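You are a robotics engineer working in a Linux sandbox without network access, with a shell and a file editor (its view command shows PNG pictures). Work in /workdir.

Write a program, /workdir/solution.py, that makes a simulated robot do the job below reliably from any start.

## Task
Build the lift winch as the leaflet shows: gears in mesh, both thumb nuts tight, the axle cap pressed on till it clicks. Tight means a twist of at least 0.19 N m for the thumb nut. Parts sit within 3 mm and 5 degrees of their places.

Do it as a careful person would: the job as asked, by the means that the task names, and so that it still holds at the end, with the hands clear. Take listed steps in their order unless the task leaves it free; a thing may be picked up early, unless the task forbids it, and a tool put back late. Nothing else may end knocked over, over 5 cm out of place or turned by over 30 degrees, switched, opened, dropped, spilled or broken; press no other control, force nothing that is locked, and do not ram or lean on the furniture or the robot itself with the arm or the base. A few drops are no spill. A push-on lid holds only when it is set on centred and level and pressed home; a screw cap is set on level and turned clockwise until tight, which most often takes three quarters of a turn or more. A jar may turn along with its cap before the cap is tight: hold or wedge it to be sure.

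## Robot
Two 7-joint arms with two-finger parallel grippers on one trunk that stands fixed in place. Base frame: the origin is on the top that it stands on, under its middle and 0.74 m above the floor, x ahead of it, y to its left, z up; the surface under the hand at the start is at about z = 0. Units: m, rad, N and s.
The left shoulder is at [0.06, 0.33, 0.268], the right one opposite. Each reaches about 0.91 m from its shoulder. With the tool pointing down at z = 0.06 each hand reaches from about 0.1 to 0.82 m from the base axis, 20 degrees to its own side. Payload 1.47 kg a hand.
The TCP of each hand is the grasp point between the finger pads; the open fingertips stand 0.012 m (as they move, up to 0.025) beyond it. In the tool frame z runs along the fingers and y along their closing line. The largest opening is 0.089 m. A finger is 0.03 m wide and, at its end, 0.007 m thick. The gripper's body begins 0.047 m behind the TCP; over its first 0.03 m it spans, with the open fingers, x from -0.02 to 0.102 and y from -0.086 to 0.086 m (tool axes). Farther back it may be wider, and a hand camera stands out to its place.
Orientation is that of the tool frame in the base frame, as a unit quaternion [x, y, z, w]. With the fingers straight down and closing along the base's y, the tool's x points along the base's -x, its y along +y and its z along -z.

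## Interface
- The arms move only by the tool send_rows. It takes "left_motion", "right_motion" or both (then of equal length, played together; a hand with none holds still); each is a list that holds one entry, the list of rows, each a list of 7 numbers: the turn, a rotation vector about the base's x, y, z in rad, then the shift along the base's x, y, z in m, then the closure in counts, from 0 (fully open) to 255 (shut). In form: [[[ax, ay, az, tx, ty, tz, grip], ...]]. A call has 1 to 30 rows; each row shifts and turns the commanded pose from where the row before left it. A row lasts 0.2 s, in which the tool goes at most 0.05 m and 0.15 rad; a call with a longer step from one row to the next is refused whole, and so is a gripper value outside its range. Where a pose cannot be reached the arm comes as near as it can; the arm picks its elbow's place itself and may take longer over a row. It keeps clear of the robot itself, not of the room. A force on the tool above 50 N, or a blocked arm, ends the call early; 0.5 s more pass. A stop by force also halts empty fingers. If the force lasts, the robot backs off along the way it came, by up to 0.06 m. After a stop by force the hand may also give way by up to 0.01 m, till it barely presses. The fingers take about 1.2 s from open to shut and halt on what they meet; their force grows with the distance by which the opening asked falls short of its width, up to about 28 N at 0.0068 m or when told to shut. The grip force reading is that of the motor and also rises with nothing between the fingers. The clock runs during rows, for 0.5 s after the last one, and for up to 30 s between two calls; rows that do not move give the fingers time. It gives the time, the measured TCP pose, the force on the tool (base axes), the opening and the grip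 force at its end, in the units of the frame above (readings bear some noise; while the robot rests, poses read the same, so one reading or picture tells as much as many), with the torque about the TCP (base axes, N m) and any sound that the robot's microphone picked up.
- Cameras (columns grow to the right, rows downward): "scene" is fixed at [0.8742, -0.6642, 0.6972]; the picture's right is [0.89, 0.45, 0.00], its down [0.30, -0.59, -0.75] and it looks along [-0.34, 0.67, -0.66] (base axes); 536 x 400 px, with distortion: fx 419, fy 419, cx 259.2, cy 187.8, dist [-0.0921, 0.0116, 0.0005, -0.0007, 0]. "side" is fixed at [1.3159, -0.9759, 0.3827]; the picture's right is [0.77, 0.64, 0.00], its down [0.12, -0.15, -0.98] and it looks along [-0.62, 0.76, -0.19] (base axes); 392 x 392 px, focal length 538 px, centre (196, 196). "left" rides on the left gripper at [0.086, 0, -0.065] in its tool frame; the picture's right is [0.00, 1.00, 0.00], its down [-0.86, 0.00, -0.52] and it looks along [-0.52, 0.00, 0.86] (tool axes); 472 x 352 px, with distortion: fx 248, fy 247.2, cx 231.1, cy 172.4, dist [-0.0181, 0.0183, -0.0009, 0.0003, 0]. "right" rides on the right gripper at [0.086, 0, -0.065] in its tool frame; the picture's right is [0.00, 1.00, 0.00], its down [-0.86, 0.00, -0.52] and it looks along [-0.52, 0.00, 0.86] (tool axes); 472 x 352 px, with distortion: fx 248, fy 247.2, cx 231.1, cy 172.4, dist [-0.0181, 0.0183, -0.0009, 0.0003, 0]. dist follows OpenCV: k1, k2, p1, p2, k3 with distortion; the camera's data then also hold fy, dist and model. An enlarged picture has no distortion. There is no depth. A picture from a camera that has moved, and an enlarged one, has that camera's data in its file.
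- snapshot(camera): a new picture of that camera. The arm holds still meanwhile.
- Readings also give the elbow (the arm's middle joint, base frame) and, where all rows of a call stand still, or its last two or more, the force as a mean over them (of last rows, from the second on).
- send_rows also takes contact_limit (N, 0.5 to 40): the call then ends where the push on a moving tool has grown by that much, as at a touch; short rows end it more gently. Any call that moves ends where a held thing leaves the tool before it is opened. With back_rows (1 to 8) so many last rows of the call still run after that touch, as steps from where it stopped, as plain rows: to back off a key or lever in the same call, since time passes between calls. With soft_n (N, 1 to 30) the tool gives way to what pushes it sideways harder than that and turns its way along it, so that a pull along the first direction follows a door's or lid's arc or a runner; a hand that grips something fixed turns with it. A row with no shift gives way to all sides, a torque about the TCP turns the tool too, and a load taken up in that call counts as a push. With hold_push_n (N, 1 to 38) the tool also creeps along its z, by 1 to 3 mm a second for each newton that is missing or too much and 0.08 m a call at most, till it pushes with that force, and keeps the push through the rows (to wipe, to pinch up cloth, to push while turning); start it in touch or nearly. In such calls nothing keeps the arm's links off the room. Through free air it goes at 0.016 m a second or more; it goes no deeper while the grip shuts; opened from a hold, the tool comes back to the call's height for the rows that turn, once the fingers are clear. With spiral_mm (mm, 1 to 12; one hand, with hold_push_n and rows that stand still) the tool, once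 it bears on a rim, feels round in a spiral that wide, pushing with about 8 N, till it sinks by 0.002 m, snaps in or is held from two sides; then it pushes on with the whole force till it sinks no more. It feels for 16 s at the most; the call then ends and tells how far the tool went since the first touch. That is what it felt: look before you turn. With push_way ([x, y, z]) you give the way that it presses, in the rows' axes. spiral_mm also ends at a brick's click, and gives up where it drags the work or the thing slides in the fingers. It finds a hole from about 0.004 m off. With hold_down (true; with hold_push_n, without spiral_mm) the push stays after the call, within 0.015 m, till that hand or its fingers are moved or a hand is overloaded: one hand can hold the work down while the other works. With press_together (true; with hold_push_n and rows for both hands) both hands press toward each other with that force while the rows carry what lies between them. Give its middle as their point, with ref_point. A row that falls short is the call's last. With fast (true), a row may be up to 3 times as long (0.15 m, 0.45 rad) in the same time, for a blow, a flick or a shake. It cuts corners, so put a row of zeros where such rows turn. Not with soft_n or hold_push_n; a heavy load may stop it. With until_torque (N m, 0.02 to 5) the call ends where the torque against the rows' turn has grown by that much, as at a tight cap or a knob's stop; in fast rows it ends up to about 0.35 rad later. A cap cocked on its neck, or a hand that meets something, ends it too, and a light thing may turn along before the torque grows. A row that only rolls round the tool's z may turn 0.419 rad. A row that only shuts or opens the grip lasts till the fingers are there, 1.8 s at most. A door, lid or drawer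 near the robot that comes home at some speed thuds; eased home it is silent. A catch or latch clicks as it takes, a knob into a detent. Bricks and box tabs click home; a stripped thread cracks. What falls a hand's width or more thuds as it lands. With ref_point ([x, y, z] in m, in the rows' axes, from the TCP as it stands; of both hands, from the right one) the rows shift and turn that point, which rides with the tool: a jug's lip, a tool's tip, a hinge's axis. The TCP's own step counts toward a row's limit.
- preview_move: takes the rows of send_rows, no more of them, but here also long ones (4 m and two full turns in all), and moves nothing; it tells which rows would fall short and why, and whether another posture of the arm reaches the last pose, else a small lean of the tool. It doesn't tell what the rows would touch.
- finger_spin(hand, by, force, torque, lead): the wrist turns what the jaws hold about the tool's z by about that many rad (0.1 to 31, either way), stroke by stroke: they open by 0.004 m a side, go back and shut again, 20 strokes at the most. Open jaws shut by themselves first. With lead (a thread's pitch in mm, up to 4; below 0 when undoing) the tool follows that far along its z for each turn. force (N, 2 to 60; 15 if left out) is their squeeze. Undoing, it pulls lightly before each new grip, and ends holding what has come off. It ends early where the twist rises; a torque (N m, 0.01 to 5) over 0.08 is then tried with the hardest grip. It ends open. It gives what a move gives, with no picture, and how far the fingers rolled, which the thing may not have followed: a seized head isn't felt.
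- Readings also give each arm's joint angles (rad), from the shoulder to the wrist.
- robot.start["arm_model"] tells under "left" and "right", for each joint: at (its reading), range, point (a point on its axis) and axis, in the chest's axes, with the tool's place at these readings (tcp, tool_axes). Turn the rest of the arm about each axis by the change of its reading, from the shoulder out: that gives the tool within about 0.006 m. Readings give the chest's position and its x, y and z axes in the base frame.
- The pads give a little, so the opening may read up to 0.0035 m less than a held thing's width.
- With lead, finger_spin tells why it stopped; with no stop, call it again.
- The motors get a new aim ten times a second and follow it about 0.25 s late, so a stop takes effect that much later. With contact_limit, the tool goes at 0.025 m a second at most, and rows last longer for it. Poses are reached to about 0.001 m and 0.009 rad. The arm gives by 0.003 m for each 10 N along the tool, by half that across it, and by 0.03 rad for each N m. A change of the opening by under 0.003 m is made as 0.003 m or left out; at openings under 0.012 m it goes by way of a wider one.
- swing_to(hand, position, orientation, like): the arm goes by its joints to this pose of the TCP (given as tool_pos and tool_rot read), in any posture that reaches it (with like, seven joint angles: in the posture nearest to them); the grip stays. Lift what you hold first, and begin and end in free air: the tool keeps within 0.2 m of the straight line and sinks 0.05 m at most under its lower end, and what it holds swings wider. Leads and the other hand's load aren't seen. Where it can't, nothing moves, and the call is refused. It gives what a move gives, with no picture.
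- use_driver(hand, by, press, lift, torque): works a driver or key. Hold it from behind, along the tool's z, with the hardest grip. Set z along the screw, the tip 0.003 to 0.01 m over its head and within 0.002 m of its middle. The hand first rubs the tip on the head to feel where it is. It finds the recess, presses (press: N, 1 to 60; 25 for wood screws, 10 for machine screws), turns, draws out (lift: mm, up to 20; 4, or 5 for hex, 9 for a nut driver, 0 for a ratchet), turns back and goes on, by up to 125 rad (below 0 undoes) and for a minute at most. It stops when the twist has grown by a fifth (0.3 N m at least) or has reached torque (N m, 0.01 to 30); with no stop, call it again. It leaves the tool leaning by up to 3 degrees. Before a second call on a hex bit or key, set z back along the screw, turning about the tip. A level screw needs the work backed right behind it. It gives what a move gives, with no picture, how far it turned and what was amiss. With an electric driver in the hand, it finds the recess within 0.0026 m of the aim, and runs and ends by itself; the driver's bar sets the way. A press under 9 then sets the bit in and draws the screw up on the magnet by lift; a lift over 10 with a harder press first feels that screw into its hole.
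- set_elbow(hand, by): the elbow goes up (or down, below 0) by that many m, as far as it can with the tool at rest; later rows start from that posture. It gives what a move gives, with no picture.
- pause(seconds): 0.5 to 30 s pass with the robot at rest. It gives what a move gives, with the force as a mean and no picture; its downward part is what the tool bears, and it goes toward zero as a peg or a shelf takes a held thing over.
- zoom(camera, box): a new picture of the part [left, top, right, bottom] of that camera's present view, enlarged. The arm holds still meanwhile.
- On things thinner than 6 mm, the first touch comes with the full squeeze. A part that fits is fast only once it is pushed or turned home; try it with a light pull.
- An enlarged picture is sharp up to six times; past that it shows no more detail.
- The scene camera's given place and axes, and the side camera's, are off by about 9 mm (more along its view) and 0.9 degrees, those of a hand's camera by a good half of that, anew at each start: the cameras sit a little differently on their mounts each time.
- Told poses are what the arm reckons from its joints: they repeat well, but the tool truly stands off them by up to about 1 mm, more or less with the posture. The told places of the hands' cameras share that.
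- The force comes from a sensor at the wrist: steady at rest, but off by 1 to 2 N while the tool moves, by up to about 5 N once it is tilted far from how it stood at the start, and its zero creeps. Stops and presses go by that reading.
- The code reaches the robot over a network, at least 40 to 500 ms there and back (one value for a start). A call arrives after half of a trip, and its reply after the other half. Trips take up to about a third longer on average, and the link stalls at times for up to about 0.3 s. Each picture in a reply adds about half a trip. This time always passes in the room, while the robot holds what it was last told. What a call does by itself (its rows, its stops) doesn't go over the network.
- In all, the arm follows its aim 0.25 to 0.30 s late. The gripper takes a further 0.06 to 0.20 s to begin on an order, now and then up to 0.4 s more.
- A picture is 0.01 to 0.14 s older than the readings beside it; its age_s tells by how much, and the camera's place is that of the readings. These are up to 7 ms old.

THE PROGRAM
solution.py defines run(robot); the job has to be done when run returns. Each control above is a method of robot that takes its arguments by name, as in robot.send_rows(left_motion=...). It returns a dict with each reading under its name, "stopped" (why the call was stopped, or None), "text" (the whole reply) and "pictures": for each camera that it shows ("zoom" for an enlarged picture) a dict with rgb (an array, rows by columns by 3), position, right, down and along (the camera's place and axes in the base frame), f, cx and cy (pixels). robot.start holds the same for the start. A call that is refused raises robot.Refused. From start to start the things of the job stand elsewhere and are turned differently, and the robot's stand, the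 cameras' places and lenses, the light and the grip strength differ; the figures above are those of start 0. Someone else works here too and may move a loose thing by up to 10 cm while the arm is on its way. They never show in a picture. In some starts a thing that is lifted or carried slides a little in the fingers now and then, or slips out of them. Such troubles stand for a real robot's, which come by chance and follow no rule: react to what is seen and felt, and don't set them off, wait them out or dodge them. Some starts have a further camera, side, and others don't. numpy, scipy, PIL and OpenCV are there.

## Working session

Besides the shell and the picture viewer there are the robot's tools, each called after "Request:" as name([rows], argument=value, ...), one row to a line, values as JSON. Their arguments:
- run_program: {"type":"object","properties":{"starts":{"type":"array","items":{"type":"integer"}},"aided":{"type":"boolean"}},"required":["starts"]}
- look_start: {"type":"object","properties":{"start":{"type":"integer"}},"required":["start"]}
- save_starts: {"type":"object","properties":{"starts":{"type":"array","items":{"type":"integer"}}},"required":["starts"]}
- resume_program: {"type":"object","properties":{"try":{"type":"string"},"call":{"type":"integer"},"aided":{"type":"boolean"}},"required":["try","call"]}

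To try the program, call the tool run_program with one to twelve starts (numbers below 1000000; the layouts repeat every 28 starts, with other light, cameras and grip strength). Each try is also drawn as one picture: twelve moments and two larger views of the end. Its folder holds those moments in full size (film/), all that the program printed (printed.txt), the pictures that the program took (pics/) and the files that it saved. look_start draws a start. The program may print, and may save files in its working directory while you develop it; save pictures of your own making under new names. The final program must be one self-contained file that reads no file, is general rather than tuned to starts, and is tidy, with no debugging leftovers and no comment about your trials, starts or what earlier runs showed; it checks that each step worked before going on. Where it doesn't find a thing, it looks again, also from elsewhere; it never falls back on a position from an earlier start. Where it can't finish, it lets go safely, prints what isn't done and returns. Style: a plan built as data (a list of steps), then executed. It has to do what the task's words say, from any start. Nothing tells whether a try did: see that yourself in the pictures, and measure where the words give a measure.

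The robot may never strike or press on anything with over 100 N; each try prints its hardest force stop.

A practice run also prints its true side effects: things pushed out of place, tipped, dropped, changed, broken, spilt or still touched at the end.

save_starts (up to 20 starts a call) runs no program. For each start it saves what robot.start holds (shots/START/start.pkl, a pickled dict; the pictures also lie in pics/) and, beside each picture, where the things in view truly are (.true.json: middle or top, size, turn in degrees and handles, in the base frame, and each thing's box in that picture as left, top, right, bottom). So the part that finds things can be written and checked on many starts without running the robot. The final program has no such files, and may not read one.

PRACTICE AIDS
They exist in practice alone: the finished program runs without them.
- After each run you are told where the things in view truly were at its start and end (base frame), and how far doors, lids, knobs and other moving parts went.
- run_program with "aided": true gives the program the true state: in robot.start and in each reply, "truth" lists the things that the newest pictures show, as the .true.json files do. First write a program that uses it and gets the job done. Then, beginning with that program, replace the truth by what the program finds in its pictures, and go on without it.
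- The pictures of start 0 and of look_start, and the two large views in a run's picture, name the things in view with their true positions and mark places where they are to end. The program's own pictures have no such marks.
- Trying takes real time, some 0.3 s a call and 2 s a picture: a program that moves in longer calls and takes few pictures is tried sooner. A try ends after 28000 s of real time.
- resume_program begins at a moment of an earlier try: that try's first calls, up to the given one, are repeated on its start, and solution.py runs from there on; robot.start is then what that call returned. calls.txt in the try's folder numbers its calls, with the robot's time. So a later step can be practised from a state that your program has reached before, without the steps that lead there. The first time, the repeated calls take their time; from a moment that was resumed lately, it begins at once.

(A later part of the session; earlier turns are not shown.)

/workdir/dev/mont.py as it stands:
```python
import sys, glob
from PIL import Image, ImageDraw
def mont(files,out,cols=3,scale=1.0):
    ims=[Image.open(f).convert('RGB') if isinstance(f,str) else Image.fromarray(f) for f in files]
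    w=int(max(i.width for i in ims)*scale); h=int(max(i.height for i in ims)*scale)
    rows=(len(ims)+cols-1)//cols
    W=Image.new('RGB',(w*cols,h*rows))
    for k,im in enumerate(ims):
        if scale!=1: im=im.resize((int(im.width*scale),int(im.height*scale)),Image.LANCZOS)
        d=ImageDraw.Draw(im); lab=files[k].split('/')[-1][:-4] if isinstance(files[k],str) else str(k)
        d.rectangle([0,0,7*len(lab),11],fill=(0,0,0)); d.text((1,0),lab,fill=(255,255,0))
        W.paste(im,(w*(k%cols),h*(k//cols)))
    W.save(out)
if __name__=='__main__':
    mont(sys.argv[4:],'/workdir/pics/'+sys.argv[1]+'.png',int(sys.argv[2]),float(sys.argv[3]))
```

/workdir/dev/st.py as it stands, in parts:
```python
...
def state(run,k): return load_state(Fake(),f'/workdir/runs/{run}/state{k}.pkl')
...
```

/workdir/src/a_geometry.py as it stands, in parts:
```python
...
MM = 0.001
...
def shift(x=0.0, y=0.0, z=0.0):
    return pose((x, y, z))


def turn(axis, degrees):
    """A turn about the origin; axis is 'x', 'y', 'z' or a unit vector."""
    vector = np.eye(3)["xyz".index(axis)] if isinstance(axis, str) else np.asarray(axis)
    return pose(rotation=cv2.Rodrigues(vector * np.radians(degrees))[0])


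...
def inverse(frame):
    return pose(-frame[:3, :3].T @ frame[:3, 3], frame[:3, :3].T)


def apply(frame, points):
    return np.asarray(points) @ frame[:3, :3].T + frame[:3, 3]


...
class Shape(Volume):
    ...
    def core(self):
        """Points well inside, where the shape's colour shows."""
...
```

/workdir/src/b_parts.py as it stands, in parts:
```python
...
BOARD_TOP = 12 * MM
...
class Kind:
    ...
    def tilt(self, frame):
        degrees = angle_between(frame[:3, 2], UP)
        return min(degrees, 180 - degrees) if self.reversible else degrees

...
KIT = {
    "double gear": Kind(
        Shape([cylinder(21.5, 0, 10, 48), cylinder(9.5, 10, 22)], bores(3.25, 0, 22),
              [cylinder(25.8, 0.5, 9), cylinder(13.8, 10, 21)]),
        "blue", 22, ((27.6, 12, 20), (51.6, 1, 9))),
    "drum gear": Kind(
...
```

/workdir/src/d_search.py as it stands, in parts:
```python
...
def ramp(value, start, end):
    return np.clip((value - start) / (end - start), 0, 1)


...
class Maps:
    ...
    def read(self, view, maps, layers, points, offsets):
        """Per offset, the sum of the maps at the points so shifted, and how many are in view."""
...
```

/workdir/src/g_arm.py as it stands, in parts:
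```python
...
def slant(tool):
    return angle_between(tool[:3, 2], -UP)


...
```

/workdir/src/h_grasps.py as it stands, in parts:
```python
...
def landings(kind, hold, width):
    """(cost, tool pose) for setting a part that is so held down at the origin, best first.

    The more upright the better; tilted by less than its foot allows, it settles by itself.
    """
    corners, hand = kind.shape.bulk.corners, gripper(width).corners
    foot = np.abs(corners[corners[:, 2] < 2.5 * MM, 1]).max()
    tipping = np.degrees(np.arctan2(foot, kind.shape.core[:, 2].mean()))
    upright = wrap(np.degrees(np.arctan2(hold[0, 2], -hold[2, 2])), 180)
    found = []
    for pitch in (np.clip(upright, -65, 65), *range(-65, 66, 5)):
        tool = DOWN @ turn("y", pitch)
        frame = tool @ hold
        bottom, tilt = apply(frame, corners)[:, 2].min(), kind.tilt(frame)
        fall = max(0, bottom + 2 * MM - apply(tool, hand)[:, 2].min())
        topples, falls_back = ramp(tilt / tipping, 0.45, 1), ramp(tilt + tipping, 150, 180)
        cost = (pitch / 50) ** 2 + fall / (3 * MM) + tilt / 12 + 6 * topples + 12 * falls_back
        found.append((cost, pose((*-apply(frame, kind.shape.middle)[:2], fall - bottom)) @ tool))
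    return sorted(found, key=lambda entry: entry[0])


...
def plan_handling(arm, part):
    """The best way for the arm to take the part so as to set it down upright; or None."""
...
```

```bash
cd /workdir && for s in 1 2 4 5; do echo "#### $s"; grep -E "FLIP|TROUBLE|HEARD|LEANT|REFUSED|search|=====|inspected" runs/036_start$s/log.txt | awk '/FLIP/{f=1} f' | cut -c1-170 | grep -vE "===== (1[3-6])" | head -90; done
```

```text
#### 1
81s c85 FLIP thumb nut 0 180
135s c109 inspected thumb nut left 0.6749 [497.4 117.4 23.1 -62.6 71.3 55.4] [499.3 120.0 32.4 -99.1 -12.6 -11.0] #7
135s c109 FLIP thumb nut 1 90
175s c131 inspected thumb nut left 0.7221 [507.7 167.2 22.9 -1.4 179.8 0.2] [512.2 172.9 28.4 135.8 87.6 -39.2] #10
175s c131 FLIP thumb nut 2 0.2474
185s c137 inspected axle cap right 0.6016 [688.6 -171.1 0.2 -0.0 0.0 0.6] [689.1 -171.3 0.0 0.4 -1.4 1.5] #11
185s c137 FLIP axle cap 0 180
237s c159 inspected axle cap left 0.7143 [551.0 74.0 18.7 65.7 69.3 -77.6] [551.2 76.3 31.2 66.2 66.2 -70.0] #14
237s c159 FLIP axle cap 1 94.03
281s c184 inspected axle cap left 0.7901 [581.1 222.0 26.0 -3.8 -179.8 0.1] [583.9 215.4 26.8 -147.8 75.3 28.2] #17
281s c184 FLIP axle cap 2 0.1902
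294s c190 inspected drum gear right 0.7255 [663.5 -293.9 12.5 -0.0 -0.0 123.3] [663.8 -294.4 12.5 0.2 0.2 36.7] #18
294s c190 FLIP drum gear 0 180
358s c212 inspected drum gear left 0.6032 [538.2 212.6 37.1 70.1 68.9 -70.7] [538.1 215.5 38.6 63.1 -63.1 72.7] #21
358s c212 FLIP drum gear 1 90.06
403s c233 inspected drum gear left 0.7099 [494.9 220.1 29.6 136.8 116.7 0.0] [495.6 216.4 29.3 -159.7 66.3 12.0] #24
403s c233 FLIP drum gear 2 0.1466
403s c233 ===== FLIPPED
436s c280 search drum gear True 0.1739 [494.1 216.5 13.0 -7.9 2.4 45.3]
436s c280 search thumb nut True 0.5419 [506.5 166.4 9.5 0.2 0.5 -0.7]
436s c280 search thumb nut True 0.5557 [432.2 250.6 11.8 -0.3 -0.3 4.2]
436s c280 search axle cap True 0.3368 [579.9 221.1 14.2 -0.3 0.5 0.6]
436s c280 search drum gear False 0.3655 [493.8 219.5 29.4 -1.3 179.9 -2.2]
436s c280 search axle cap False 0.5166 [580.0 221.3 26.1 -0.4 -179.4 1.0]
436s c280 ===== 4 fit: double gear (blue)
456s c284 inspected double gear right 0.6251 [447.8 -271.3 12.1 0.0 -0.0 -4.9] [447.4 -271.2 12.0 1.0 0.1 2.3] #26
487s c306 ===== 5 fit: brass collar (red)
496s c311 inspected brass collar right 0.7846 [666.4 -16.0 11.8 0.0 -0.0 -14.3] [666.1 -16.1 11.5 -1.7 1.5 -5.6] #32
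554s c335 ===== 6 fit: drive pinion (yellow)
560s c339 inspected drive pinion right 0.614 [576.9 -315.9 12.5 -0.0 0.0 42.6] [576.7 -316.3 12.2 -0.3 -0.0 44.7] #38
587s c361 ===== 7 fit: drum gear (red)
600s c369 inspected drum gear left 0.6398 [494.7 220.1 29.4 -174.7 -43.3 -0.0] [493.8 219.5 29.4 -1.3 179.9 -2.2] #44
644s c388 inspected drum gear left 0.6847 [580.7 141.7 11.6 -0.0 -0.0 58.5] [591.0 125.7 35.1 58.7 -77.4 136.6] #47
674s c412 ===== 8 fit: string drum (red)
680s c417 inspected string drum right 0.7295 [485.9 -426.2 0.1 -0.0 -0.0 -99.7] [485.8 -426.5 0.3 -0.4 -0.1 0.5] #53
696s c426 TROUBLE the string drum slipped out of the fingers
730s c474 search string drum True 0.6633 [467.9 -422.2 0.2 -0.3 -0.2 0.0]
741s c479 inspected string drum right 0.7517 [468.1 -422.0 0.3 -0.0 0.0 3.0] [467.9 -422.2 0.2 -0.3 -0.2 0.0] #56
770s c500 ===== 9 fit: white spacer (blue)
776s c505 inspected white spacer left 0.804 [647.2 155.4 11.7 -0.0 -0.0 -55.6] [646.5 155.1 11.5 -0.4 -0.7 1.0] #62
805s c527 ===== 10 fit: black pillar (front stud)
815s c532 inspected black pillar left 0.896 [420.5 126.6 11.6 0.0 -0.0 11.5] [419.2 126.1 12.0 -0.1 0.1 7.4] #68
844s c554 ===== 11 fit: black pillar (back stud)
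853s c559 inspected black pillar left 0.901 [429.1 179.7 11.7 -0.0 -0.0 -114.4] [428.3 179.0 12.1 0.0 0.2 -1.5] #74
885s c582 ===== 12 fit: top plate (front stud, yellow, blue, red, back stud)
894s c587 inspected top plate right 0.8312 [599.8 -69.9 21.2 0.0 -0.0 90.1] [599.5 -70.0 20.5 -0.1 -0.0 90.1] #80
939s c620 inspected thumb nut left 0.7013 [507.6 167.2 22.5 -179.9 5.1 -0.6] [506.8 166.6 9.6 -1.1 -0.7 1.2] #86
991s c644 inspected thumb nut right 0.6795 [405.2 -307.5 24.1 27.2 86.9 -24.6] [404.8 -307.7 28.7 54.0 66.3 11.7] #89
1031s c664 inspected thumb nut left 0.7836 [555.7 91.0 11.5 0.0 -0.0 -7.3] [555.8 90.9 16.2 8.2 29.0 -27.7] #92
1246s c707 inspected thumb nut left 0.7696 [433.2 251.7 11.4 -0.0 0.0 -4.1] [432.6 251.0 11.8 -0.1 -1.9 4.6] #102
1450s c746 ===== 17 fit: winch crank (yellow)
1470s c757 inspected winch crank right 0.6014 [566.6 -265.7 12.2 0.0 -0.0 77.4] [566.5 -266.0 11.8 0.3 -0.5 77.4] #113
1496s c779 ===== 18 fit: axle cap (yellow)
1507s c786 inspected axle cap left 0.6232 [580.9 222.1 26.0 -3.2 179.7 -0.2] [580.0 221.6 26.0 -0.8 -179.7 -0.8] #119
1533s c791 TROUBLE the axle cap is no longer under the hand
1550s c801 inspected axle cap left 0.006736 [584.3 210.4 12.5 -0.3 11.3 2.0] [580.9 222.1 26.0 -3.2 179.7 -0.2] #121
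1550s c801 TROUBLE the axle cap is not where it was seen
1577s c846 search axle cap True 0.3848 [628.7 173.9 14.7 1.3 0.3 1.1]
1592s c853 inspected axle cap left 0.7068 [629.7 175.0 26.1 171.6 54.1 -0.3] [628.7 173.9 14.7 1.3 0.3 1.1] #123
1646s c877 inspected axle cap left 0.6617 [570.9 91.8 18.5 68.1 65.7 -75.9] [570.2 88.3 21.0 79.9 81.1 -62.0] #126
1684s c898 inspected axle cap left 0.5466 [498.4 149.8 11.4 0.0 0.0 -0.3] [497.7 147.2 15.3 19.3 19.5 -90.4] #129
1709s c920 ===== 19 press: axle cap (yellow)
1725s c928 HEARD snap send_rows
#### 2
132s c86 FLIP double gear 0 180
199s c110 inspected double gear left 0.4186 [585.0 216.9 39.2 123.3 -11.6 -122.3] [583.2 217.7 36.6 57.9 -76.1 -57.1] #7
199s c110 FLIP double gear 1 89.4
262s c132 inspected double gear right 0.6511 [507.6 -313.5 32.8 4.3 179.7 0.2] [509.4 -314.9 34.2 -168.7 59.8 9.7] #10
262s c132 FLIP double gear 2 0.3236
272s c137 inspected string drum right 0.7007 [555.4 -409.1 7.3 15.5 21.8 -106.1] [555.6 -409.5 8.1 15.7 21.3 -107.0] #11
272s c137 FLIP string drum 0 157
364s c162 inspected string drum left 0.6664 [586.1 170.8 32.5 125.7 -0.4 -125.2] [575.8 169.9 40.7 -141.8 -22.9 90.5] #14
364s c162 FLIP string drum 1 89.82
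420s c184 inspected string drum right 0.6517 [571.8 -215.1 39.3 17.2 179.1 0.1] [571.2 -220.2 43.3 -120.1 125.1 9.0] #17
420s c184 FLIP string drum 2 0.04992
430s c189 inspected winch crank right 0.6349 [579.0 -307.0 10.9 0.0 0.0 89.8] [578.9 -307.8 11.6 0.0 0.0 89.9] #18
430s c189 FLIP winch crank 0 90
519s c213 inspected winch crank left 0.575 [582.3 205.5 22.9 -69.0 -70.1 69.2] [587.6 205.9 19.5 -52.0 -50.6 80.7] #21
519s c213 FLIP winch crank 1 0.5375
519s c213 ===== FLIPPED
575s c260 search double gear True 0.1937 [508.8 -310.6 12.0 9.9 -1.5 -5.7]
575s c260 search string drum True 0.4531 [572.0 -216.2 12.2 -0.5 -0.3 -0.3]
575s c260 search winch crank True 0.1554 [578.0 205.8 12.1 0.1 -0.2 90.6]
575s c260 search double gear False 0.416 [508.3 -314.2 34.3 141.2 109.2 -1.0]
575s c260 search winch crank False 0.3717 [582.4 205.6 22.3 -68.6 -70.8 68.9]
575s c260 ===== 4 fit: double gear (blue)
620s c267 inspected double gear right 0.687 [507.5 -313.6 32.8 -138.5 -114.9 -0.1] [508.3 -314.2 34.3 141.2 109.2 -1.0] #23
658s c279 HEARD thud swing_to
658s c279 TROUBLE the double gear slipped out of the fingers
710s c326 search double gear True 0.4092 [614.6 -348.4 11.9 -0.9 -0.1 0.5]
729s c331 inspected double gear right 0.6213 [614.6 -347.3 10.8 0.0 0.0 2.7] [614.6 -348.4 11.9 -0.9 -0.1 0.5] #27
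772s c354 ===== 5 fit: brass collar (red)
784s c359 inspected brass collar right 0.7383 [650.3 -5.2 10.5 0.0 0.0 12.2] [651.3 -6.6 11.5 -0.7 -1.3 9.3] #33
831s c380 ===== 6 fit: drive pinion (yellow)
837s c384 inspected drive pinion right 0.6423 [359.7 -172.4 -0.1 0.0 -0.0 29.5] [360.2 -173.3 -0.2 -0.1 0.1 28.2] #39
878s c406 ===== 7 fit: drum gear (red)
885s c410 inspected drum gear right 0.7157 [429.0 -282.3 11.1 -0.0 -0.0 54.4] [429.3 -283.3 12.4 -1.0 0.5 54.3] #45
923s c431 ===== 8 fit: string drum (red)
935s c437 inspected string drum right 0.583 [571.5 -215.2 39.4 16.6 179.2 0.1] [571.9 -216.4 12.3 -0.6 -0.6 -1.1] #51
996s c461 inspected string drum right 0.6155 [563.0 -280.5 31.0 62.0 77.7 -76.3] [563.7 -280.8 31.1 89.8 13.1 -12.2] #54
1047s c480 inspected string drum right 0.6713 [517.6 -314.0 11.2 0.0 -0.0 -41.5] [518.6 -314.0 13.2 -0.4 4.2 -40.1] #57
1085s c502 ===== 9 fit: white spacer (blue)
1095s c507 inspected white spacer left 0.7721 [618.0 163.4 12.6 -0.0 0.0 3.4] [618.2 163.2 11.7 0.7 0.1 3.4] #63
1132s c529 ===== 10 fit: black pillar (front stud)
1139s c533 inspected black pillar left 0.878 [411.1 110.1 12.6 -0.0 -0.0 -121.8] [411.0 109.6 11.3 -0.2 -0.0 -5.1] #69
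1180s c555 ===== 11 fit: black pillar (back stud)
1197s c562 inspected black pillar left 0.7293 [450.7 315.7 8.9 47.9 97.2 -99.6] [448.5 264.6 8.5 -47.4 93.7 91.3] #75
1254s c583 inspected black pillar left 0.8646 [475.2 118.0 12.8 0.0 -0.0 -16.6] [475.2 118.6 12.1 0.1 -0.1 169.7] #78
1295s c606 ===== 12 fit: top plate (front stud, yellow, blue, red, back stud)
1306s c611 inspected top plate right 0.8143 [599.2 -69.2 19.6 0.0 -0.0 90.6] [599.9 -70.2 20.9 -0.2 -0.2 90.0] #84
1357s c638 inspected thumb nut left 0.7354 [557.1 94.7 12.8 0.0 0.0 1.0] [557.0 94.7 11.5 -0.1 0.5 -0.4] #90
1582s c684 inspected thumb nut left 0.7663 [505.0 173.0 12.6 0.0 0.0 123.6] [505.2 173.3 11.4 0.9 0.3 5.2] #100
1798s c722 ===== 17 fit: winch crank (yellow)
1830s c735 inspected winch crank left 0.5846 [582.3 205.5 22.8 -69.0 -70.2 69.3] [582.5 205.4 22.4 -68.6 -71.0 68.6] #111
1905s c756 inspected winch crank right 0.6201 [565.6 -79.6 10.8 0.0 -0.0 151.0] [566.6 -80.2 16.2 -4.3 -19.3 149.1] #114
1926s c766 HEARD thud swing_to
1926s c766 TROUBLE the winch crank slipped out of the fingers
1975s c812 search winch crank True 0.5044 [549.3 -102.7 12.4 1.0 0.2 113.7]
2002s c822 inspected winch crank right 0.6416 [548.8 -102.1 11.0 0.0 -0.0 114.2] [549.3 -102.7 12.4 1.0 0.2 113.7] #118
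2039s c844 ===== 18 fit: axle cap (yellow)
2051s c849 inspected axle cap left 0.6285 [494.0 63.1 12.5 -0.0 0.0 -0.7] [493.8 62.5 12.2 -1.4 1.3 2.8] #124
2083s c870 ===== 19 press: axle cap (yellow)
2100s c877 HEARD snap send_rows
#### 4
94s c86 FLIP winch crank 0 180
163s c108 inspected winch crank right 0.6123 [411.0 -183.5 43.7 -69.4 69.2 69.6] [410.4 -196.5 40.9 -54.5 54.6 77.5] #7
163s c108 FLIP winch crank 1 90.08
218s c132 inspected winch crank left 0.6925 [570.6 138.9 28.4 159.2 -42.9 48.4] [585.3 129.5 44.5 173.5 -46.0 -0.1] #10
218s c132 FLIP winch crank 2 33.66
229s c137 inspected thumb nut left 0.7994 [351.8 221.7 0.8 -0.0 0.0 63.6] [351.0 222.3 -2.0 -1.2 0.8 0.3] #11
229s c137 FLIP thumb nut 0 180
283s c160 inspected thumb nut left 0.6928 [593.5 214.9 24.3 -89.2 57.6 94.3] [593.9 214.0 24.0 -69.6 -40.2 0.3] #14
283s c160 FLIP thumb nut 1 90
306s c172 HEARD thud swing_to
306s c172 FLIP TROUBLE the thumb nut slipped out of the fingers
335s c218 search thumb nut True 0.1682 [481.4 125.0 13.7 -2.8 5.2 -0.5]
335s c218 search thumb nut False 0.4554 [488.1 120.6 22.5 -106.0 31.9 104.7]
361s c226 inspected thumb nut left 0.7061 [488.9 120.7 24.3 -106.3 26.1 102.0] [488.1 120.6 22.5 -106.0 31.9 104.7] #18
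361s c226 FLIP thumb nut 2 90.18
408s c249 inspected thumb nut right 0.6724 [409.7 -181.1 21.9 -3.1 -179.9 0.3] [409.4 -188.4 28.9 -123.9 81.7 25.4] #21
408s c249 FLIP thumb nut 3 0.2095
419s c255 inspected axle cap left 0.5641 [690.3 152.0 1.1 0.0 0.0 4.9] [690.2 152.3 -3.3 1.8 1.3 8.2] #22
419s c255 FLIP axle cap 0 180
477s c279 inspected axle cap right 0.7299 [413.0 -143.4 18.0 -71.5 59.1 67.8] [414.0 -143.8 30.7 -66.6 66.2 72.8] #25
477s c279 FLIP axle cap 1 94.22
526s c304 inspected axle cap right 0.7459 [448.3 -312.8 25.3 -75.6 163.3 -0.2] [449.7 -307.0 31.4 106.9 122.5 -24.6] #28
526s c304 FLIP axle cap 2 0.1622
526s c304 ===== FLIPPED
559s c350 search winch crank True 0.2117 [572.0 137.2 12.1 -0.7 -4.6 -31.6]
559s c350 search thumb nut True 0.5089 [408.6 -181.0 9.3 0.6 -0.2 -0.8]
559s c350 search thumb nut True 0.239 [686.3 9.4 1.3 7.8 -8.7 -0.4]
559s c350 search axle cap True 0.3602 [446.3 -313.4 13.8 -3.5 1.7 0.4]
559s c350 search winch crank False 0.2721 [569.7 140.5 31.8 163.2 -47.7 37.0]
559s c350 search thumb nut False 0.6371 [681.8 8.4 3.4 -0.5 33.5 -1.9]
559s c350 ===== 4 fit: double gear (blue)
593s c355 inspected double gear right 0.5603 [524.5 -296.6 10.9 0.0 -0.0 1.1] [522.5 -297.2 10.3 0.1 0.1 0.9] #30
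630s c379 ===== 5 fit: brass collar (red)
636s c383 inspected brass collar right 0.7788 [437.7 -250.8 10.1 0.0 0.0 -6.5] [435.9 -250.6 10.3 0.1 0.1 -4.1] #36
682s c405 ===== 6 fit: drive pinion (yellow)
686s c409 inspected drive pinion right 0.5434 [554.5 -240.3 10.3 0.0 -0.0 87.4] [552.8 -240.4 10.5 0.1 0.1 -5.2] #42
713s c430 ===== 7 fit: drum gear (red)
722s c435 inspected drum gear right 0.7665 [398.5 -364.3 10.8 -0.0 0.0 25.8] [396.3 -364.3 11.5 -0.0 0.8 25.2] #48
760s c458 ===== 8 fit: string drum (red)
764s c462 inspected string drum right 0.5995 [545.5 -398.9 11.7 0.0 0.0 -103.7] [543.2 -399.1 11.0 -0.6 -0.3 -2.2] #54
798s c485 ===== 9 fit: white spacer (blue)
805s c490 inspected white spacer left 0.7764 [481.3 152.7 13.4 0.0 0.0 48.0] [480.7 153.6 11.0 0.8 0.6 1.1] #60
832s c511 ===== 10 fit: black pillar (front stud)
836s c515 inspected black pillar left 0.8942 [383.4 59.9 13.0 0.0 -0.0 37.3] [382.9 60.6 11.1 -0.2 -0.2 36.2] #66
867s c538 ===== 11 fit: black pillar (back stud)
873s c542 inspected black pillar left 0.8781 [403.3 246.2 12.8 0.0 0.0 -4.3] [403.5 247.1 12.2 0.2 0.1 31.9] #72
901s c563 ===== 12 fit: top plate (front stud, yellow, blue, red, back stud)
910s c568 inspected top plate right 0.7975 [599.9 -70.1 19.7 0.0 -0.0 89.8] [599.0 -70.6 19.1 -0.2 -0.4 89.6] #78
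956s c598 inspected thumb nut right 0.6302 [681.8 9.1 4.6 0.2 33.3 0.7] [681.8 8.4 3.4 -0.5 33.5 -1.9] #84
997s c616 inspected thumb nut right 0.6716 [410.0 -101.3 11.4 0.0 0.0 -61.6] [410.6 -101.5 10.6 3.1 3.8 -60.3] #87
1220s c661 inspected thumb nut right 0.6986 [409.9 -181.3 22.0 -3.3 -179.7 0.0] [408.6 -181.0 9.3 0.6 -0.2 -0.8] #97
1268s c685 inspected thumb nut left 0.7612 [569.9 223.1 24.2 2.4 90.2 6.3] [569.5 221.0 35.1 -0.3 85.3 0.1] #100
1308s c704 inspected thumb nut left 0.7533 [515.7 213.1 13.0 -0.0 0.0 -111.7] [514.1 213.1 15.9 16.9 26.0 -53.1] #103
1516s c743 ===== 17 fit: winch crank (yellow)
1541s c756 inspected winch crank left 0.7058 [570.6 138.7 28.2 159.3 -42.8 48.3] [569.7 140.5 31.8 163.2 -47.7 37.0] #114
1605s c775 inspected winch crank left 0.5291 [554.6 89.7 12.9 0.0 0.0 119.4] [557.0 84.4 21.7 71.3 -42.3 102.3] #117
1633s c797 ===== 18 fit: axle cap (yellow)
1649s c805 inspected axle cap right 0.7032 [448.2 -312.9 25.5 -9.0 179.0 0.2] [446.3 -313.4 13.8 -3.5 1.7 0.4] #123
1704s c828 inspected axle cap right 0.7061 [474.0 -219.4 18.4 -65.7 67.8 72.1] [476.9 -217.0 21.1 -72.5 93.5 69.6] #126
1743s c849 inspected axle cap right 0.4826 [590.3 -313.3 10.9 0.0 0.0 -7.0] [591.0 -313.2 14.8 -12.0 22.6 60.6] #129
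1776s c872 ===== 19 press: axle cap (yellow)
1791s c879 HEARD snap send_rows
#### 5
99s c86 FLIP drum gear 0 180
153s c106 inspected drum gear right 0.5286 [500.2 -152.6 37.9 93.4 -0.6 -46.6] [500.9 -150.2 37.5 60.9 -61.2 23.9] #7
153s c106 FLIP drum gear 1 90.07
201s c130 inspected drum gear right 0.7545 [484.4 -202.6 30.4 -76.7 -162.6 0.1] [483.5 -201.8 30.0 -45.2 173.9 -0.1] #10
201s c130 FLIP drum gear 2 0.2484
206s c134 inspected double gear right 0.6204 [493.1 -26.2 11.9 -0.0 0.0 -4.5] [493.0 -27.0 12.1 -0.3 -0.0 1.2] #11
206s c134 FLIP double gear 0 180
225s c138 FLIP TROUBLE the double gear is no longer under the hand
244s c148 inspected double gear right 0.01332 [460.4 -24.1 38.9 1.0 137.3 -2.2] [493.1 -26.2 11.9 -0.0 0.0 -4.5] #13
244s c148 FLIP TROUBLE the double gear is not where it was seen
279s c194 search double gear True 0.4519 [486.3 52.3 11.8 -0.2 -0.1 -0.7]
289s c198 inspected double gear left 0.5724 [487.1 52.3 12.8 0.0 0.0 -1.4] [486.3 52.3 11.8 -0.2 -0.1 -0.7] #15
289s c198 FLIP double gear 2 180
336s c220 inspected double gear right 0.4544 [491.8 -72.2 38.5 -51.2 77.6 40.2] [494.1 -70.1 37.2 0.5 110.1 86.5] #18
336s c220 FLIP double gear 3 89.59
380s c243 inspected double gear right 0.7848 [411.0 -313.4 33.8 -106.5 145.0 0.1] [410.4 -314.6 33.2 -98.0 145.3 4.6] #21
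380s c243 FLIP double gear 4 0.1388
388s c248 inspected thumb nut left 0.798 [559.0 322.2 1.2 -0.0 -0.0 -6.7] [559.4 321.8 0.7 0.2 0.3 -2.2] #22
388s c248 FLIP thumb nut 0 180
456s c271 inspected thumb nut right 0.6819 [471.7 -105.6 23.8 -69.0 71.3 72.9] [472.3 -102.8 32.4 -90.0 50.9 46.7] #25
456s c271 FLIP thumb nut 1 89.78
499s c292 inspected thumb nut right 0.7225 [554.8 -65.8 23.2 -5.4 -179.9 -0.2] [557.1 -59.7 26.3 141.0 76.2 -36.8] #28
499s c292 FLIP thumb nut 2 0.1083
499s c292 ===== FLIPPED
535s c338 search double gear True 0.2081 [413.1 -311.3 11.7 6.4 -6.1 -8.2]
535s c338 search drum gear True 0.1415 [483.1 -200.5 12.1 9.5 1.0 16.2]
535s c338 search thumb nut True 0.5416 [554.5 -66.5 10.3 -1.1 0.5 -0.7]
535s c338 search thumb nut True 0.5718 [559.9 88.4 12.0 -1.9 -0.8 -1.2]
535s c338 search double gear False 0.4136 [410.8 -313.5 33.5 -78.8 161.4 0.3]
535s c338 search drum gear False 0.3782 [484.0 -203.4 29.5 -0.0 -179.9 -0.2]
535s c338 ===== 4 fit: double gear (blue)
565s c345 inspected double gear right 0.7514 [411.0 -313.4 33.9 -85.5 158.0 -0.4] [410.8 -313.5 33.5 -78.8 161.4 0.3] #30
622s c370 inspected double gear right 0.1144 [487.2 -19.4 37.6 -71.7 67.6 82.5] [490.6 -39.9 36.3 -68.1 -39.2 -50.6] #33
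622s c370 TROUBLE the double gear is not where it was seen
653s c415 search double gear True 0.1893 [488.7 4.1 11.6 -6.8 8.0 6.4]
653s c415 search double gear False 0.4284 [491.4 6.7 33.4 -79.5 161.4 0.1]
675s c422 inspected double gear left 0.777 [491.7 6.4 34.4 -140.9 111.8 -0.1] [491.4 6.7 33.4 -79.5 161.4 0.1] #35
736s c448 inspected double gear right 0.1169 [516.7 -138.3 12.1 -5.9 -1.2 -2.1] [519.3 -115.1 35.9 58.1 58.5 -75.9] #38
736s c448 TROUBLE the double gear is not where it was seen
768s c493 search double gear True 0.1862 [512.6 -157.2 12.0 10.9 3.9 -6.1]
768s c493 search double gear False 0.4201 [514.1 -161.3 33.3 -142.7 109.6 0.6]
790s c500 inspected double gear right 0.77 [514.0 -160.7 33.8 176.7 33.5 0.3] [514.1 -161.3 33.3 -142.7 109.6 0.6] #40
837s c523 inspected double gear right 0.1036 [409.4 -325.8 12.0 0.0 0.0 -1.6] [406.7 -300.7 37.8 -39.5 94.4 -133.1] #43
837s c523 TROUBLE the double gear is not where it was seen
875s c570 search double gear True 0.1938 [428.7 -340.8 11.8 5.5 -3.9 -4.5]
875s c570 search double gear False 0.4713 [427.2 -343.3 33.1 -174.9 40.7 -0.2]
897s c577 inspected double gear right 0.6445 [427.3 -342.6 33.6 78.9 161.7 0.5] [427.2 -343.3 33.1 -174.9 40.7 -0.2] #45
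951s c602 inspected double gear right 0.3472 [495.8 -36.2 33.9 -138.9 110.6 0.2] [495.1 -20.3 36.0 -66.5 27.6 39.3] #48
971s c610 TROUBLE the fingers did not close on the double gear
980s c615 inspected double gear right 0.5723 [497.3 -36.2 12.0 -0.0 -0.0 -76.5] [495.8 -36.2 33.9 -138.9 110.6 0.2] #50
1013s c637 ===== 5 fit: brass collar (red)
1018s c641 inspected brass collar right 0.7797 [461.4 -258.3 11.8 -0.0 0.0 1.7] [461.5 -259.0 11.1 0.6 0.0 -3.7] #56
1063s c662 ===== 6 fit: drive pinion (yellow)
1069s c666 inspected drive pinion right 0.5278 [666.4 -173.1 12.2 -0.0 -0.0 65.3] [666.8 -174.2 11.8 -0.2 -0.3 63.5] #62
1104s c688 ===== 7 fit: drum gear (red)
1113s c694 inspected drum gear right 0.5645 [484.4 -202.8 30.1 10.6 -179.6 -0.1] [484.5 -203.6 29.4 5.3 179.9 -0.0] #68
1164s c716 inspected drum gear right 0.7432 [479.7 -81.0 12.1 -0.0 -0.0 157.9] [479.1 -62.4 36.0 -55.6 -53.2 -77.2] #71
1197s c738 ===== 8 fit: string drum (red)
1208s c743 inspected string drum right 0.65 [540.5 -327.2 12.5 0.0 0.0 4.0] [540.8 -328.1 11.8 -0.2 -0.3 4.2] #77
1273s c795 ===== 9 fit: white spacer (blue)
1282s c800 inspected white spacer left 0.5327 [472.6 161.3 13.0 -0.0 0.0 -5.4] [472.2 161.1 12.0 -0.0 -0.1 -4.2] #83
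1313s c822 ===== 10 fit: black pillar (front stud)
1320s c826 inspected black pillar left 0.8774 [398.3 130.1 12.7 -0.0 -0.0 -21.1] [398.1 130.2 11.9 0.1 -0.0 -8.5] #89
1348s c848 ===== 11 fit: black pillar (back stud)
1354s c852 inspected black pillar left 0.8831 [530.5 169.5 13.0 -0.0 -0.0 3.0] [530.2 169.1 12.2 0.1 0.0 -38.5] #95
1396s c883 inspected black pillar right 0.7571 [388.1 -139.3 24.9 -0.0 -0.0 57.3] [389.7 -140.2 25.6 -2.0 -2.5 70.8] #101
1396s c883 ===== 12 fit: top plate (front stud, yellow, blue, red, back stud)
1401s c887 inspected top plate right 0.8742 [599.9 -68.8 21.6 0.0 -0.0 90.1] [600.3 -69.9 20.6 -0.3 -0.2 90.1] #102
1442s c915 inspected thumb nut left 0.6938 [560.5 88.4 13.0 0.0 0.0 3.5] [560.2 88.1 11.8 -1.5 0.1 1.0] #108
1654s c961 inspected thumb nut right 0.7138 [554.7 -65.8 23.3 -10.6 -179.6 0.1] [555.0 -66.9 9.7 -1.1 0.2 1.0] #118
1687s c975 REFUSED swing_to it found no way there; nothing moved [ 1.07  0.09 -0.84  2.27  1.59  0.83 -2.14] [1.006308094198867, 0.377970721260396, 0.011703608379760134, 
1711s c987 inspected thumb nut left 0.7181 [483.5 83.5 24.4 26.4 86.3 -18.4] [482.3 85.2 28.9 -63.6 82.3 -104.0] #121
1751s c1007 inspected thumb nut right 0.7416 [491.7 -95.2 12.3 -0.0 0.0 58.2] [492.4 -95.5 14.5 26.4 13.5 -112.9] #124
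1957s c1046 ===== 17 fit: winch crank (yellow)
1974s c1057 inspected winch crank right 0.639 [578.3 -254.0 12.2 0.0 0.0 142.1] [578.5 -254.8 11.6 0.1 -0.9 141.9] #135
2003s c1079 ===== 18 fit: axle cap (yellow)
2013s c1084 inspected axle cap left 0.6535 [537.3 43.6 12.8 -0.0 0.0 -2.5] [537.4 43.2 11.7 -0.6 -0.5 1.2] #141
2041s c1106 ===== 19 press: axle cap (yellow)
2057s c1114 HEARD snap send_rows
```

```bash
cd /workdir && awk '/===== 4 /,/===== 5 /' runs/036_start5/log.txt | grep -E "plan|gripped|in hand|landing|landed|candidates|inspected" | cut -c1-230; cat dev/st.py; cat > dev/tmp.py <<'EOF'
from lib import *
from scipy.spatial.transform import Rotation as R
for v in ([-68.1,-39.2,-50.6],[58.1,58.5,-75.9],[-39.5,94.4,-133.1],[-66.5,27.6,39.3],[-55.6,-53.2,-77.2],[58.7,-77.4,136.6]):
    print(np.degrees(np.arccos(R.from_rotvec(np.radians(v)).as_matrix()[2,2])))
EOF
cd dev && export OMP_NUM_THREADS=1 OPENBLAS_NUM_THREADS=1 && python tmp.py; cat lib.py
```

```text
562s c343 candidates [(180, np.float32(0.56)), (4, np.float32(0.26)), (9, np.float32(0.24)), (180, np.float32(0.6))]
565s c345 candidates [(180, np.float32(0.75)), (0, np.float32(0.24)), (2, np.float32(0.24)), (180, np.float32(0.71))]
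565s c345 inspected double gear right 0.7514 [411.0 -313.4 33.9 -85.5 158.0 -0.4] [410.8 -313.5 33.5 -78.8 161.4 0.3] #30
565s c345 plan double gear right 15.8 0.0516 [12.1 0.0 -8.8 0.0 -45.0 0.0] [410.2 -325.5 42.8 -97.7 103.0 40.0] None
586s c352 gripped double gear 0.0517 0.0516 [-0.1 0.2 0.3 -0.2 0.4 0.1] [ 0.4 -0.2  0.6]
590s c355 in hand 0.5386 [-0.3 -0.1 0.1 -0.0 -0.7 0.4] 0.5449 [-2.0 -0.0 1.6 -0.0 -0.3 0.3] #32
590s c355 landing [491.1 -51.1 46.8 -90.7 -90.7 -52.4] [491.0 -40.0 36.9 -68.5 -39.1 -50.7]
601s c358 landed [-0.5 -0.4 0.4 0.1 0.3 -0.2] [ 0.7 -0.2  0.6]
611s c365 candidates [(88, np.float32(0.01)), (98, np.float32(0.02)), (6, np.float32(0.12)), (160, np.float32(0.11))]
614s c367 candidates [(73, np.float32(0.01)), (105, np.float32(0.02)), (11, np.float32(0.07)), (75, np.float32(0.11))]
622s c370 candidates [(71, np.float32(0.01)), (105, np.float32(0.02)), (6, np.float32(0.06)), (87, np.float32(0.11))]
622s c370 inspected double gear right 0.1144 [487.2 -19.4 37.6 -71.7 67.6 82.5] [490.6 -39.9 36.3 -68.1 -39.2 -50.6] #33
668s c419 candidates [(180, np.float32(0.57)), (2, np.float32(0.26)), (3, np.float32(0.26)), (180, np.float32(0.74))]
675s c422 candidates [(180, np.float32(0.56)), (2, np.float32(0.25)), (1, np.float32(0.26)), (180, np.float32(0.78))]
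675s c422 inspected double gear left 0.777 [491.7 6.4 34.4 -140.9 111.8 -0.1] [491.4 6.7 33.4 -79.5 161.4 0.1] #35
675s c422 plan double gear left 17.34 0.0516 [6.1 0.0 -17.6 0.0 -45.0 0.0] [490.3 12.3 52.0 87.4 110.0 -35.9] None
698s c430 gripped double gear 0.0517 0.0516 [0.4 0.0 0.2 0.1 0.0 0.3] [-1.2 -0.6  0.3]
701s c433 in hand 0.5132 [-0.5 0.1 -0.1 0.0 -0.0 -0.3] 0.4794 [-2.1 0.1 1.7 0.0 -0.5 -0.4] #37
701s c433 landing [519.4 -97.2 38.8 90.7 -90.7 52.4] [519.4 -115.1 36.8 57.9 58.4 -75.8]
713s c436 landed [-0.7 -0.0 0.4 -0.2 -0.1 0.1] [-1.  -1.   0.6]
725s c443 candidates [(71, np.float32(0.02)), (105, np.float32(0.02)), (6, np.float32(0.11)), (89, np.float32(0.16))]
728s c445 candidates [(71, np.float32(0.01)), (104, np.float32(0.02)), (7, np.float32(0.11)), (75, np.float32(0.12))]
736s c448 candidates [(71, np.float32(0.01)), (103, np.float32(0.02)), (6, np.float32(0.12)), (63, np.float32(0.09))]
736s c448 inspected double gear right 0.1169 [516.7 -138.3 12.1 -5.9 -1.2 -2.1] [519.3 -115.1 35.9 58.1 58.5 -75.9] #38
787s c498 candidates [(180, np.float32(0.53)), (5, np.float32(0.26)), (5, np.float32(0.26)), (180, np.float32(0.67))]
790s c500 candidates [(180, np.float32(0.71)), (3, np.float32(0.25)), (3, np.float32(0.25)), (180, np.float32(0.77))]
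790s c500 inspected double gear right 0.77 [514.0 -160.7 33.8 176.7 33.5 0.3] [514.1 -161.3 33.3 -142.7 109.6 0.6] #40
790s c500 plan double gear right 17.41 0.0516 [-15.7 0.0 -6.0 0.0 60.0 0.0] [512.2 -145.1 39.8 96.5 -86.4 56.0] None
808s c507 gripped double gear 0.0517 0.0516 [-0.1 0.2 -0.5 -0.2 -0.1 0.1] [-0.8  0.9  0.6]
811s c510 in hand 0.4843 [-0.4 -0.1 0.3 -0.0 -0.5 -0.1] 0.489 [-0.7 -0.0 0.5 -0.0 -0.1 -0.2] #42
811s c510 landing [401.0 -291.4 50.8 69.2 119.8 -28.7] [406.5 -300.9 36.9 -39.3 94.5 -133.3]
822s c513 landed [-0.6 0.2 -0.7 -0.2 0.1 -0.2] [-0.6  0.5  0.3]
830s c519 candidates [(75, np.float32(0.02)), (106, np.float32(0.03)), (1, np.float32(0.1)), (76, np.float32(0.15))]
833s c521 candidates [(76, np.float32(0.01)), (107, np.float32(0.02)), (2, np.float32(0.11)), (94, np.float32(0.14))]
837s c523 candidates [(74, np.float32(0.01)), (107, np.float32(0.02)), (1, np.float32(0.1)), (63, np.float32(0.1))]
837s c523 inspected double gear right 0.1036 [409.4 -325.8 12.0 0.0 0.0 -1.6] [406.7 -300.7 37.8 -39.5 94.4 -133.1] #43
894s c575 candidates [(180, np.float32(0.6)), (3, np.float32(0.27)), (2, np.float32(0.26)), (180, np.float32(0.58))]
897s c577 candidates [(180, np.float32(0.56)), (2, np.float32(0.25)), (2, np.float32(0.24)), (180, np.float32(0.64))]
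897s c577 inspected double gear right 0.6445 [427.3 -342.6 33.6 78.9 161.7 0.5] [427.2 -343.3 33.1 -174.9 40.7 -0.2] #45
897s c577 plan double gear right 15.73 0.0516 [12.1 0.0 -8.8 0.0 -45.0 0.0] [425.8 -354.7 42.4 -93.6 105.7 38.8] None
915s c584 gripped double gear 0.0517 0.0516 [-0.3 0.1 0.2 0.0 0.1 0.0] [0.8 0.  0.9]
918s c587 in hand 0.5668 [-0.4 -0.0 -0.0 0.0 -0.3 0.1] 0.5274 [-1.6 -0.0 1.1 -0.0 -0.1 0.1] #47
918s c587 landing [495.2 -32.3 44.4 -87.3 -87.3 -55.6] [495.1 -20.4 36.1 -66.5 27.7 39.1]
930s c590 landed [-0.1 0.0 0.1 0.2 0.0 -0.0] [1.  0.1 1. ]
940s c597 candidates [(80, np.float32(0.12)), (109, np.float32(0.09)), (3, np.float32(0.16)), (171, np.float32(0.19))]
943s c599 candidates [(80, np.float32(0.09)), (109, np.float32(0.05)), (7, np.float32(0.14)), (176, np.float32(0.33))]
951s c602 candidates [(80, np.float32(0.08)), (113, np.float32(0.04)), (4, np.float32(0.13)), (178, np.float32(0.35))]
951s c602 inspected double gear right 0.3472 [495.8 -36.2 33.9 -138.9 110.6 0.2] [495.1 -20.3 36.0 -66.5 27.6 39.3] #48
951s c602 plan double gear right 16.64 0.0516 [6.1 0.0 -15.1 0.0 -45.0 0.0] [494.0 -30.7 49.2 88.8 110.1 -33.3] None
969s c609 gripped double gear 0.0276 0.0516 [-0.7 1.5 -2.0 0.1 -0.2 -0.1] [-0.3  1.5  4.5]
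980s c615 candidates [(176, np.float32(0.35)), (0, np.float32(0.57)), (0, np.float32(0.54)), (176, np.float32(0.34))]
980s c615 inspected double gear right 0.5723 [497.3 -36.2 12.0 -0.0 -0.0 -76.5] [495.8 -36.2 33.9 -138.9 110.6 0.2] #50
980s c615 plan double gear right 0.4815 0.0276 [-0.0 0.0 38.2 0.0 180.0 0.0] [497.3 -36.2 50.2 107.7 -144.2 0.0] [389.7 -55.0 24.1 -3.1 -1.9 120.2]
993s c622 gripped double gear 0.0276 0.0276 [-0.8 -0.4 -0.2 0.3 0.2 -0.1] [-0.1  0.8  0.9]
1004s c628 in hand 0.5624 [-0.7 0.3 0.6 0.0 0.4 -0.0] 0.5712 [-1.1 0.3 1.2 0.0 -0.1 0.0] #52
from lib import *
_l=log
exec(open('/workdir/dev/devtools.py').read()); log=_l
import time,sys
class Fake:
    Refused=Exception; start=None
def state(run,k): return load_state(Fake(),f'/workdir/runs/{run}/state{k}.pkl')
def dbg(run,n):
    D=pickle.load(open(f'/workdir/runs/{run}/dbg/{n:03d}.pkl','rb')); out=[]
    for d in D['views']:
        v=View.__new__(View); v.camera=Camera(); v.blinds=[(Volume(p),f) for p,f in d['blinds']]; v.f=d['f']; v.centre=d['centre']
        v.rgb=cv2.imdecode(d['rgb'],1); v.told=d['pose']; v.size=np.array(v.rgb.shape[1::-1]); v.cache={}; out.append(v)
    D['views']=out; return D
75.49420791659313
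75.20459030873569
74.61745531016138
70.34195174773673
70.1637902224458
70.36161217448067
import glob as _g
for _f in sorted(_g.glob('/workdir/src/*.py')):
    exec(compile(open(_f).read(),_f,'exec'))
import pickle
def log(*a,**k): pass
np.set_printoptions(precision=4,suppress=True,linewidth=160)
from mont import mont
def overlay(view,items,up=2,crop=None):
    im=cv2.resize(view.rgb,None,fx=up,fy=up,interpolation=cv2.INTER_CUBIC)
    for k,it in enumerate(items):
        shape,frame=it[:2]
        _,px,_=seen_edges(shape,frame,view,it[2] if len(it)>2 else ())
        for p in (px+0.5)*up-0.5: cv2.circle(im,(int(p[0]*16),int(p[1]*16)),16,[(0,255,0),(255,0,255),(0,255,255)][k%3],-1,cv2.LINE_AA,4)
    return im
def vec6(T): return np.r_[T[:3,3]*1000,np.degrees(Rotation.from_matrix(T[:3,:3]).as_rotvec())]
def tune(build,params,groups,names=None,rounds=3,span=(2.0,0.8,0.3),reach=(1.5,.7,.5),camera=None,leeway=(20,30)):
    """groups: list of [frame, views]; scans each parameter for the best edge support"""
    def score(sh,tol):
        t=[]
        for g in groups:
            for v in g[1]:
                m=Matches(sh,g[0],v,tol*2.5*MM,())
                if len(m.points): t.append(m.errors(g[0],max(tol*MM*m.scale,.8))[1])
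        return np.concatenate(t).mean()
    for r in range(rounds):
        for g in groups: g[0],s=fit(build(**params),g[0],g[1],reach,camera=camera,leeway=leeway)
        for k in names or params:
            xs=params[k]+np.linspace(-1,1,9)*span[r]
            ss=np.array([score(build(**{**params,k:x}),max(span[r]/3,.2)) for x in xs])
            i=ss.argmax(); w=np.maximum(ss-(ss.max()-0.3*(ss.max()-ss.min())),0)+1e-12*(np.arange(9)==4)
            params[k]=float((xs*w).sum()/w.sum())
        print({k:round(v,2) for k,v in params.items()},round(s,3),flush=True)
    return params
TT=pickle.load(open('/workdir/truth.pkl','rb'))
def truth(n,name): return [t for t in TT[n] if t['name']==name]
def logdir(n): return f'/workdir/runs/{"008" if n==6 else "009"}_start{n}'
SETS=[0,2,3,4,5,6,8,9,10,11,12,13]
def load(n,calibrated=True):
    import os
    L=pickle.load(open(logdir(n)+'/log.pkl','rb'))
    cams={h:Camera() for h in('left','right')}
    P=[l for l in L if l['tag']=='pano']
    pan=[View(stitch([l['pic'] for l in P[i:i+6]]),cams[P[i]['cam']]) for i in range(0,len(P),6)]
    cal={h:[View(l['pic'],cams[h]) for l in L if l['tag']=='cal' and l['cam']==h] for h in cams}
    f=f'/workdir/dev/cal{n}.pkl'
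    if calibrated:
        c=pickle.load(open(f,'rb'))
        for h in cams: cams[h].correction=c[h]
    return cams,pan,cal
def pic(run,k,cam=None):
    import json,glob
    f=glob.glob(f'/workdir/runs/{run}/pics/{k:03d}_*.png')[0]
    d=json.load(open(f[:-4]+'.json')); d['rgb']=cv2.imread(f)[...,::-1].copy()
    return d
```

```bash
cd /workdir/dev && export OMP_NUM_THREADS=1 OPENBLAS_NUM_THREADS=1 && cat ed.py && cat > tmp.py <<'EOF'
from st import *
job=state('036_start5',4); w=job.world
for n,k in KIT.items():
    c=k.shape.bulk.corners; foot=np.abs(c[c[:,2]<2.5*MM,1]).max(); print(n,np.degrees(np.arctan2(foot,k.shape.core[:,2].mean())).round(1))
import re
src=open('/workdir/src/h_grasps.py').read()
for expr in ("ramp(tilt + tipping, 150, 180)","ramp(tilt + 2 * tipping, 200, 230)","ramp(tilt + 2 * tipping, 190, 220)"):
    exec(src.replace("ramp(tilt + tipping, 150, 180)",expr))
    print(expr)
    for name in ('double gear','drum gear','string drum','thumb nut','axle cap'):
        p=[p for p in w.parts if p.name==name][0]; old=p.frame
        p.frame=shift(.411,-.313,BOARD_TOP+p.kind.height*MM)@turn('x',180)
        w2=[q for q in w.parts if q is not p]; fr=[q.frame for q in w2]
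        for q in w2: q.frame=None
        t=plan_handling(job.arms[0],p); hold=inverse(t.pick)@p.frame
        c,tool=landings(p.kind,hold,t.grasp.width)[0]
        print('  ',name,round(t.cost,1),'slant',round(slant(t.pick)),round(slant(tool)),'tilt',round(p.kind.tilt(tool@hold)),'fall',round(apply(tool@hold,p.shape.bulk.corners)[:,2].min()*1000,1))
        p.frame=old
        for q,f in zip(w2,fr): q.frame=f
EOF
python tmp.py
```

```text
def sub(f,a,b):
    f='/workdir/src/'+f; s=open(f).read(); assert s.count(a)==1,(f,a,s.count(a)); open(f,'w').write(s.replace(a,b))
def between(f,a,b,new):
    f='/workdir/src/'+f; s=open(f).read(); i=s.index(a); j=s.index(b,i) if b else len(s); open(f,'w').write(s[:i]+new+s[j:])
double gear 72.0
drum gear 76.0
drive pinion 25.0
string drum 54.9
winch crank 40.1
top plate 74.5
black pillar 19.2
thumb nut 65.1
white spacer 26.3
brass collar 52.8
axle cap 42.9
ramp(tilt + tipping, 150, 180)
   double gear 15.8 slant 45 65 tilt 70 fall -0.0
   drum gear 14.9 slant 45 65 tilt 70 fall -0.0
   string drum 16.0 slant 45 65 tilt 70 fall 0.0
   thumb nut 21.3 slant 60 35 tilt 85 fall 6.8
   axle cap 18.2 slant 15 60 tilt 105 fall 0.1
ramp(tilt + 2 * tipping, 200, 230)
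   double gear 21.4 slant 45 65 tilt 70 fall -0.0
   drum gear 23.7 slant 45 65 tilt 70 fall -0.0
   string drum 16.0 slant 45 65 tilt 70 fall 0.0
   thumb nut 22.8 slant 45 65 tilt 70 fall 14.7
   axle cap 18.2 slant 15 60 tilt 105 fall 0.1
ramp(tilt + 2 * tipping, 190, 220)
   double gear 25.4 slant 45 65 tilt 70 fall -0.0
   drum gear 26.9 slant 45 65 tilt 70 fall -0.0
   string drum 16.0 slant 45 65 tilt 70 fall 0.0
   thumb nut 26.8 slant 45 65 tilt 70 fall 14.7
   axle cap 18.2 slant 15 65 tilt 100 fall 0.0
```

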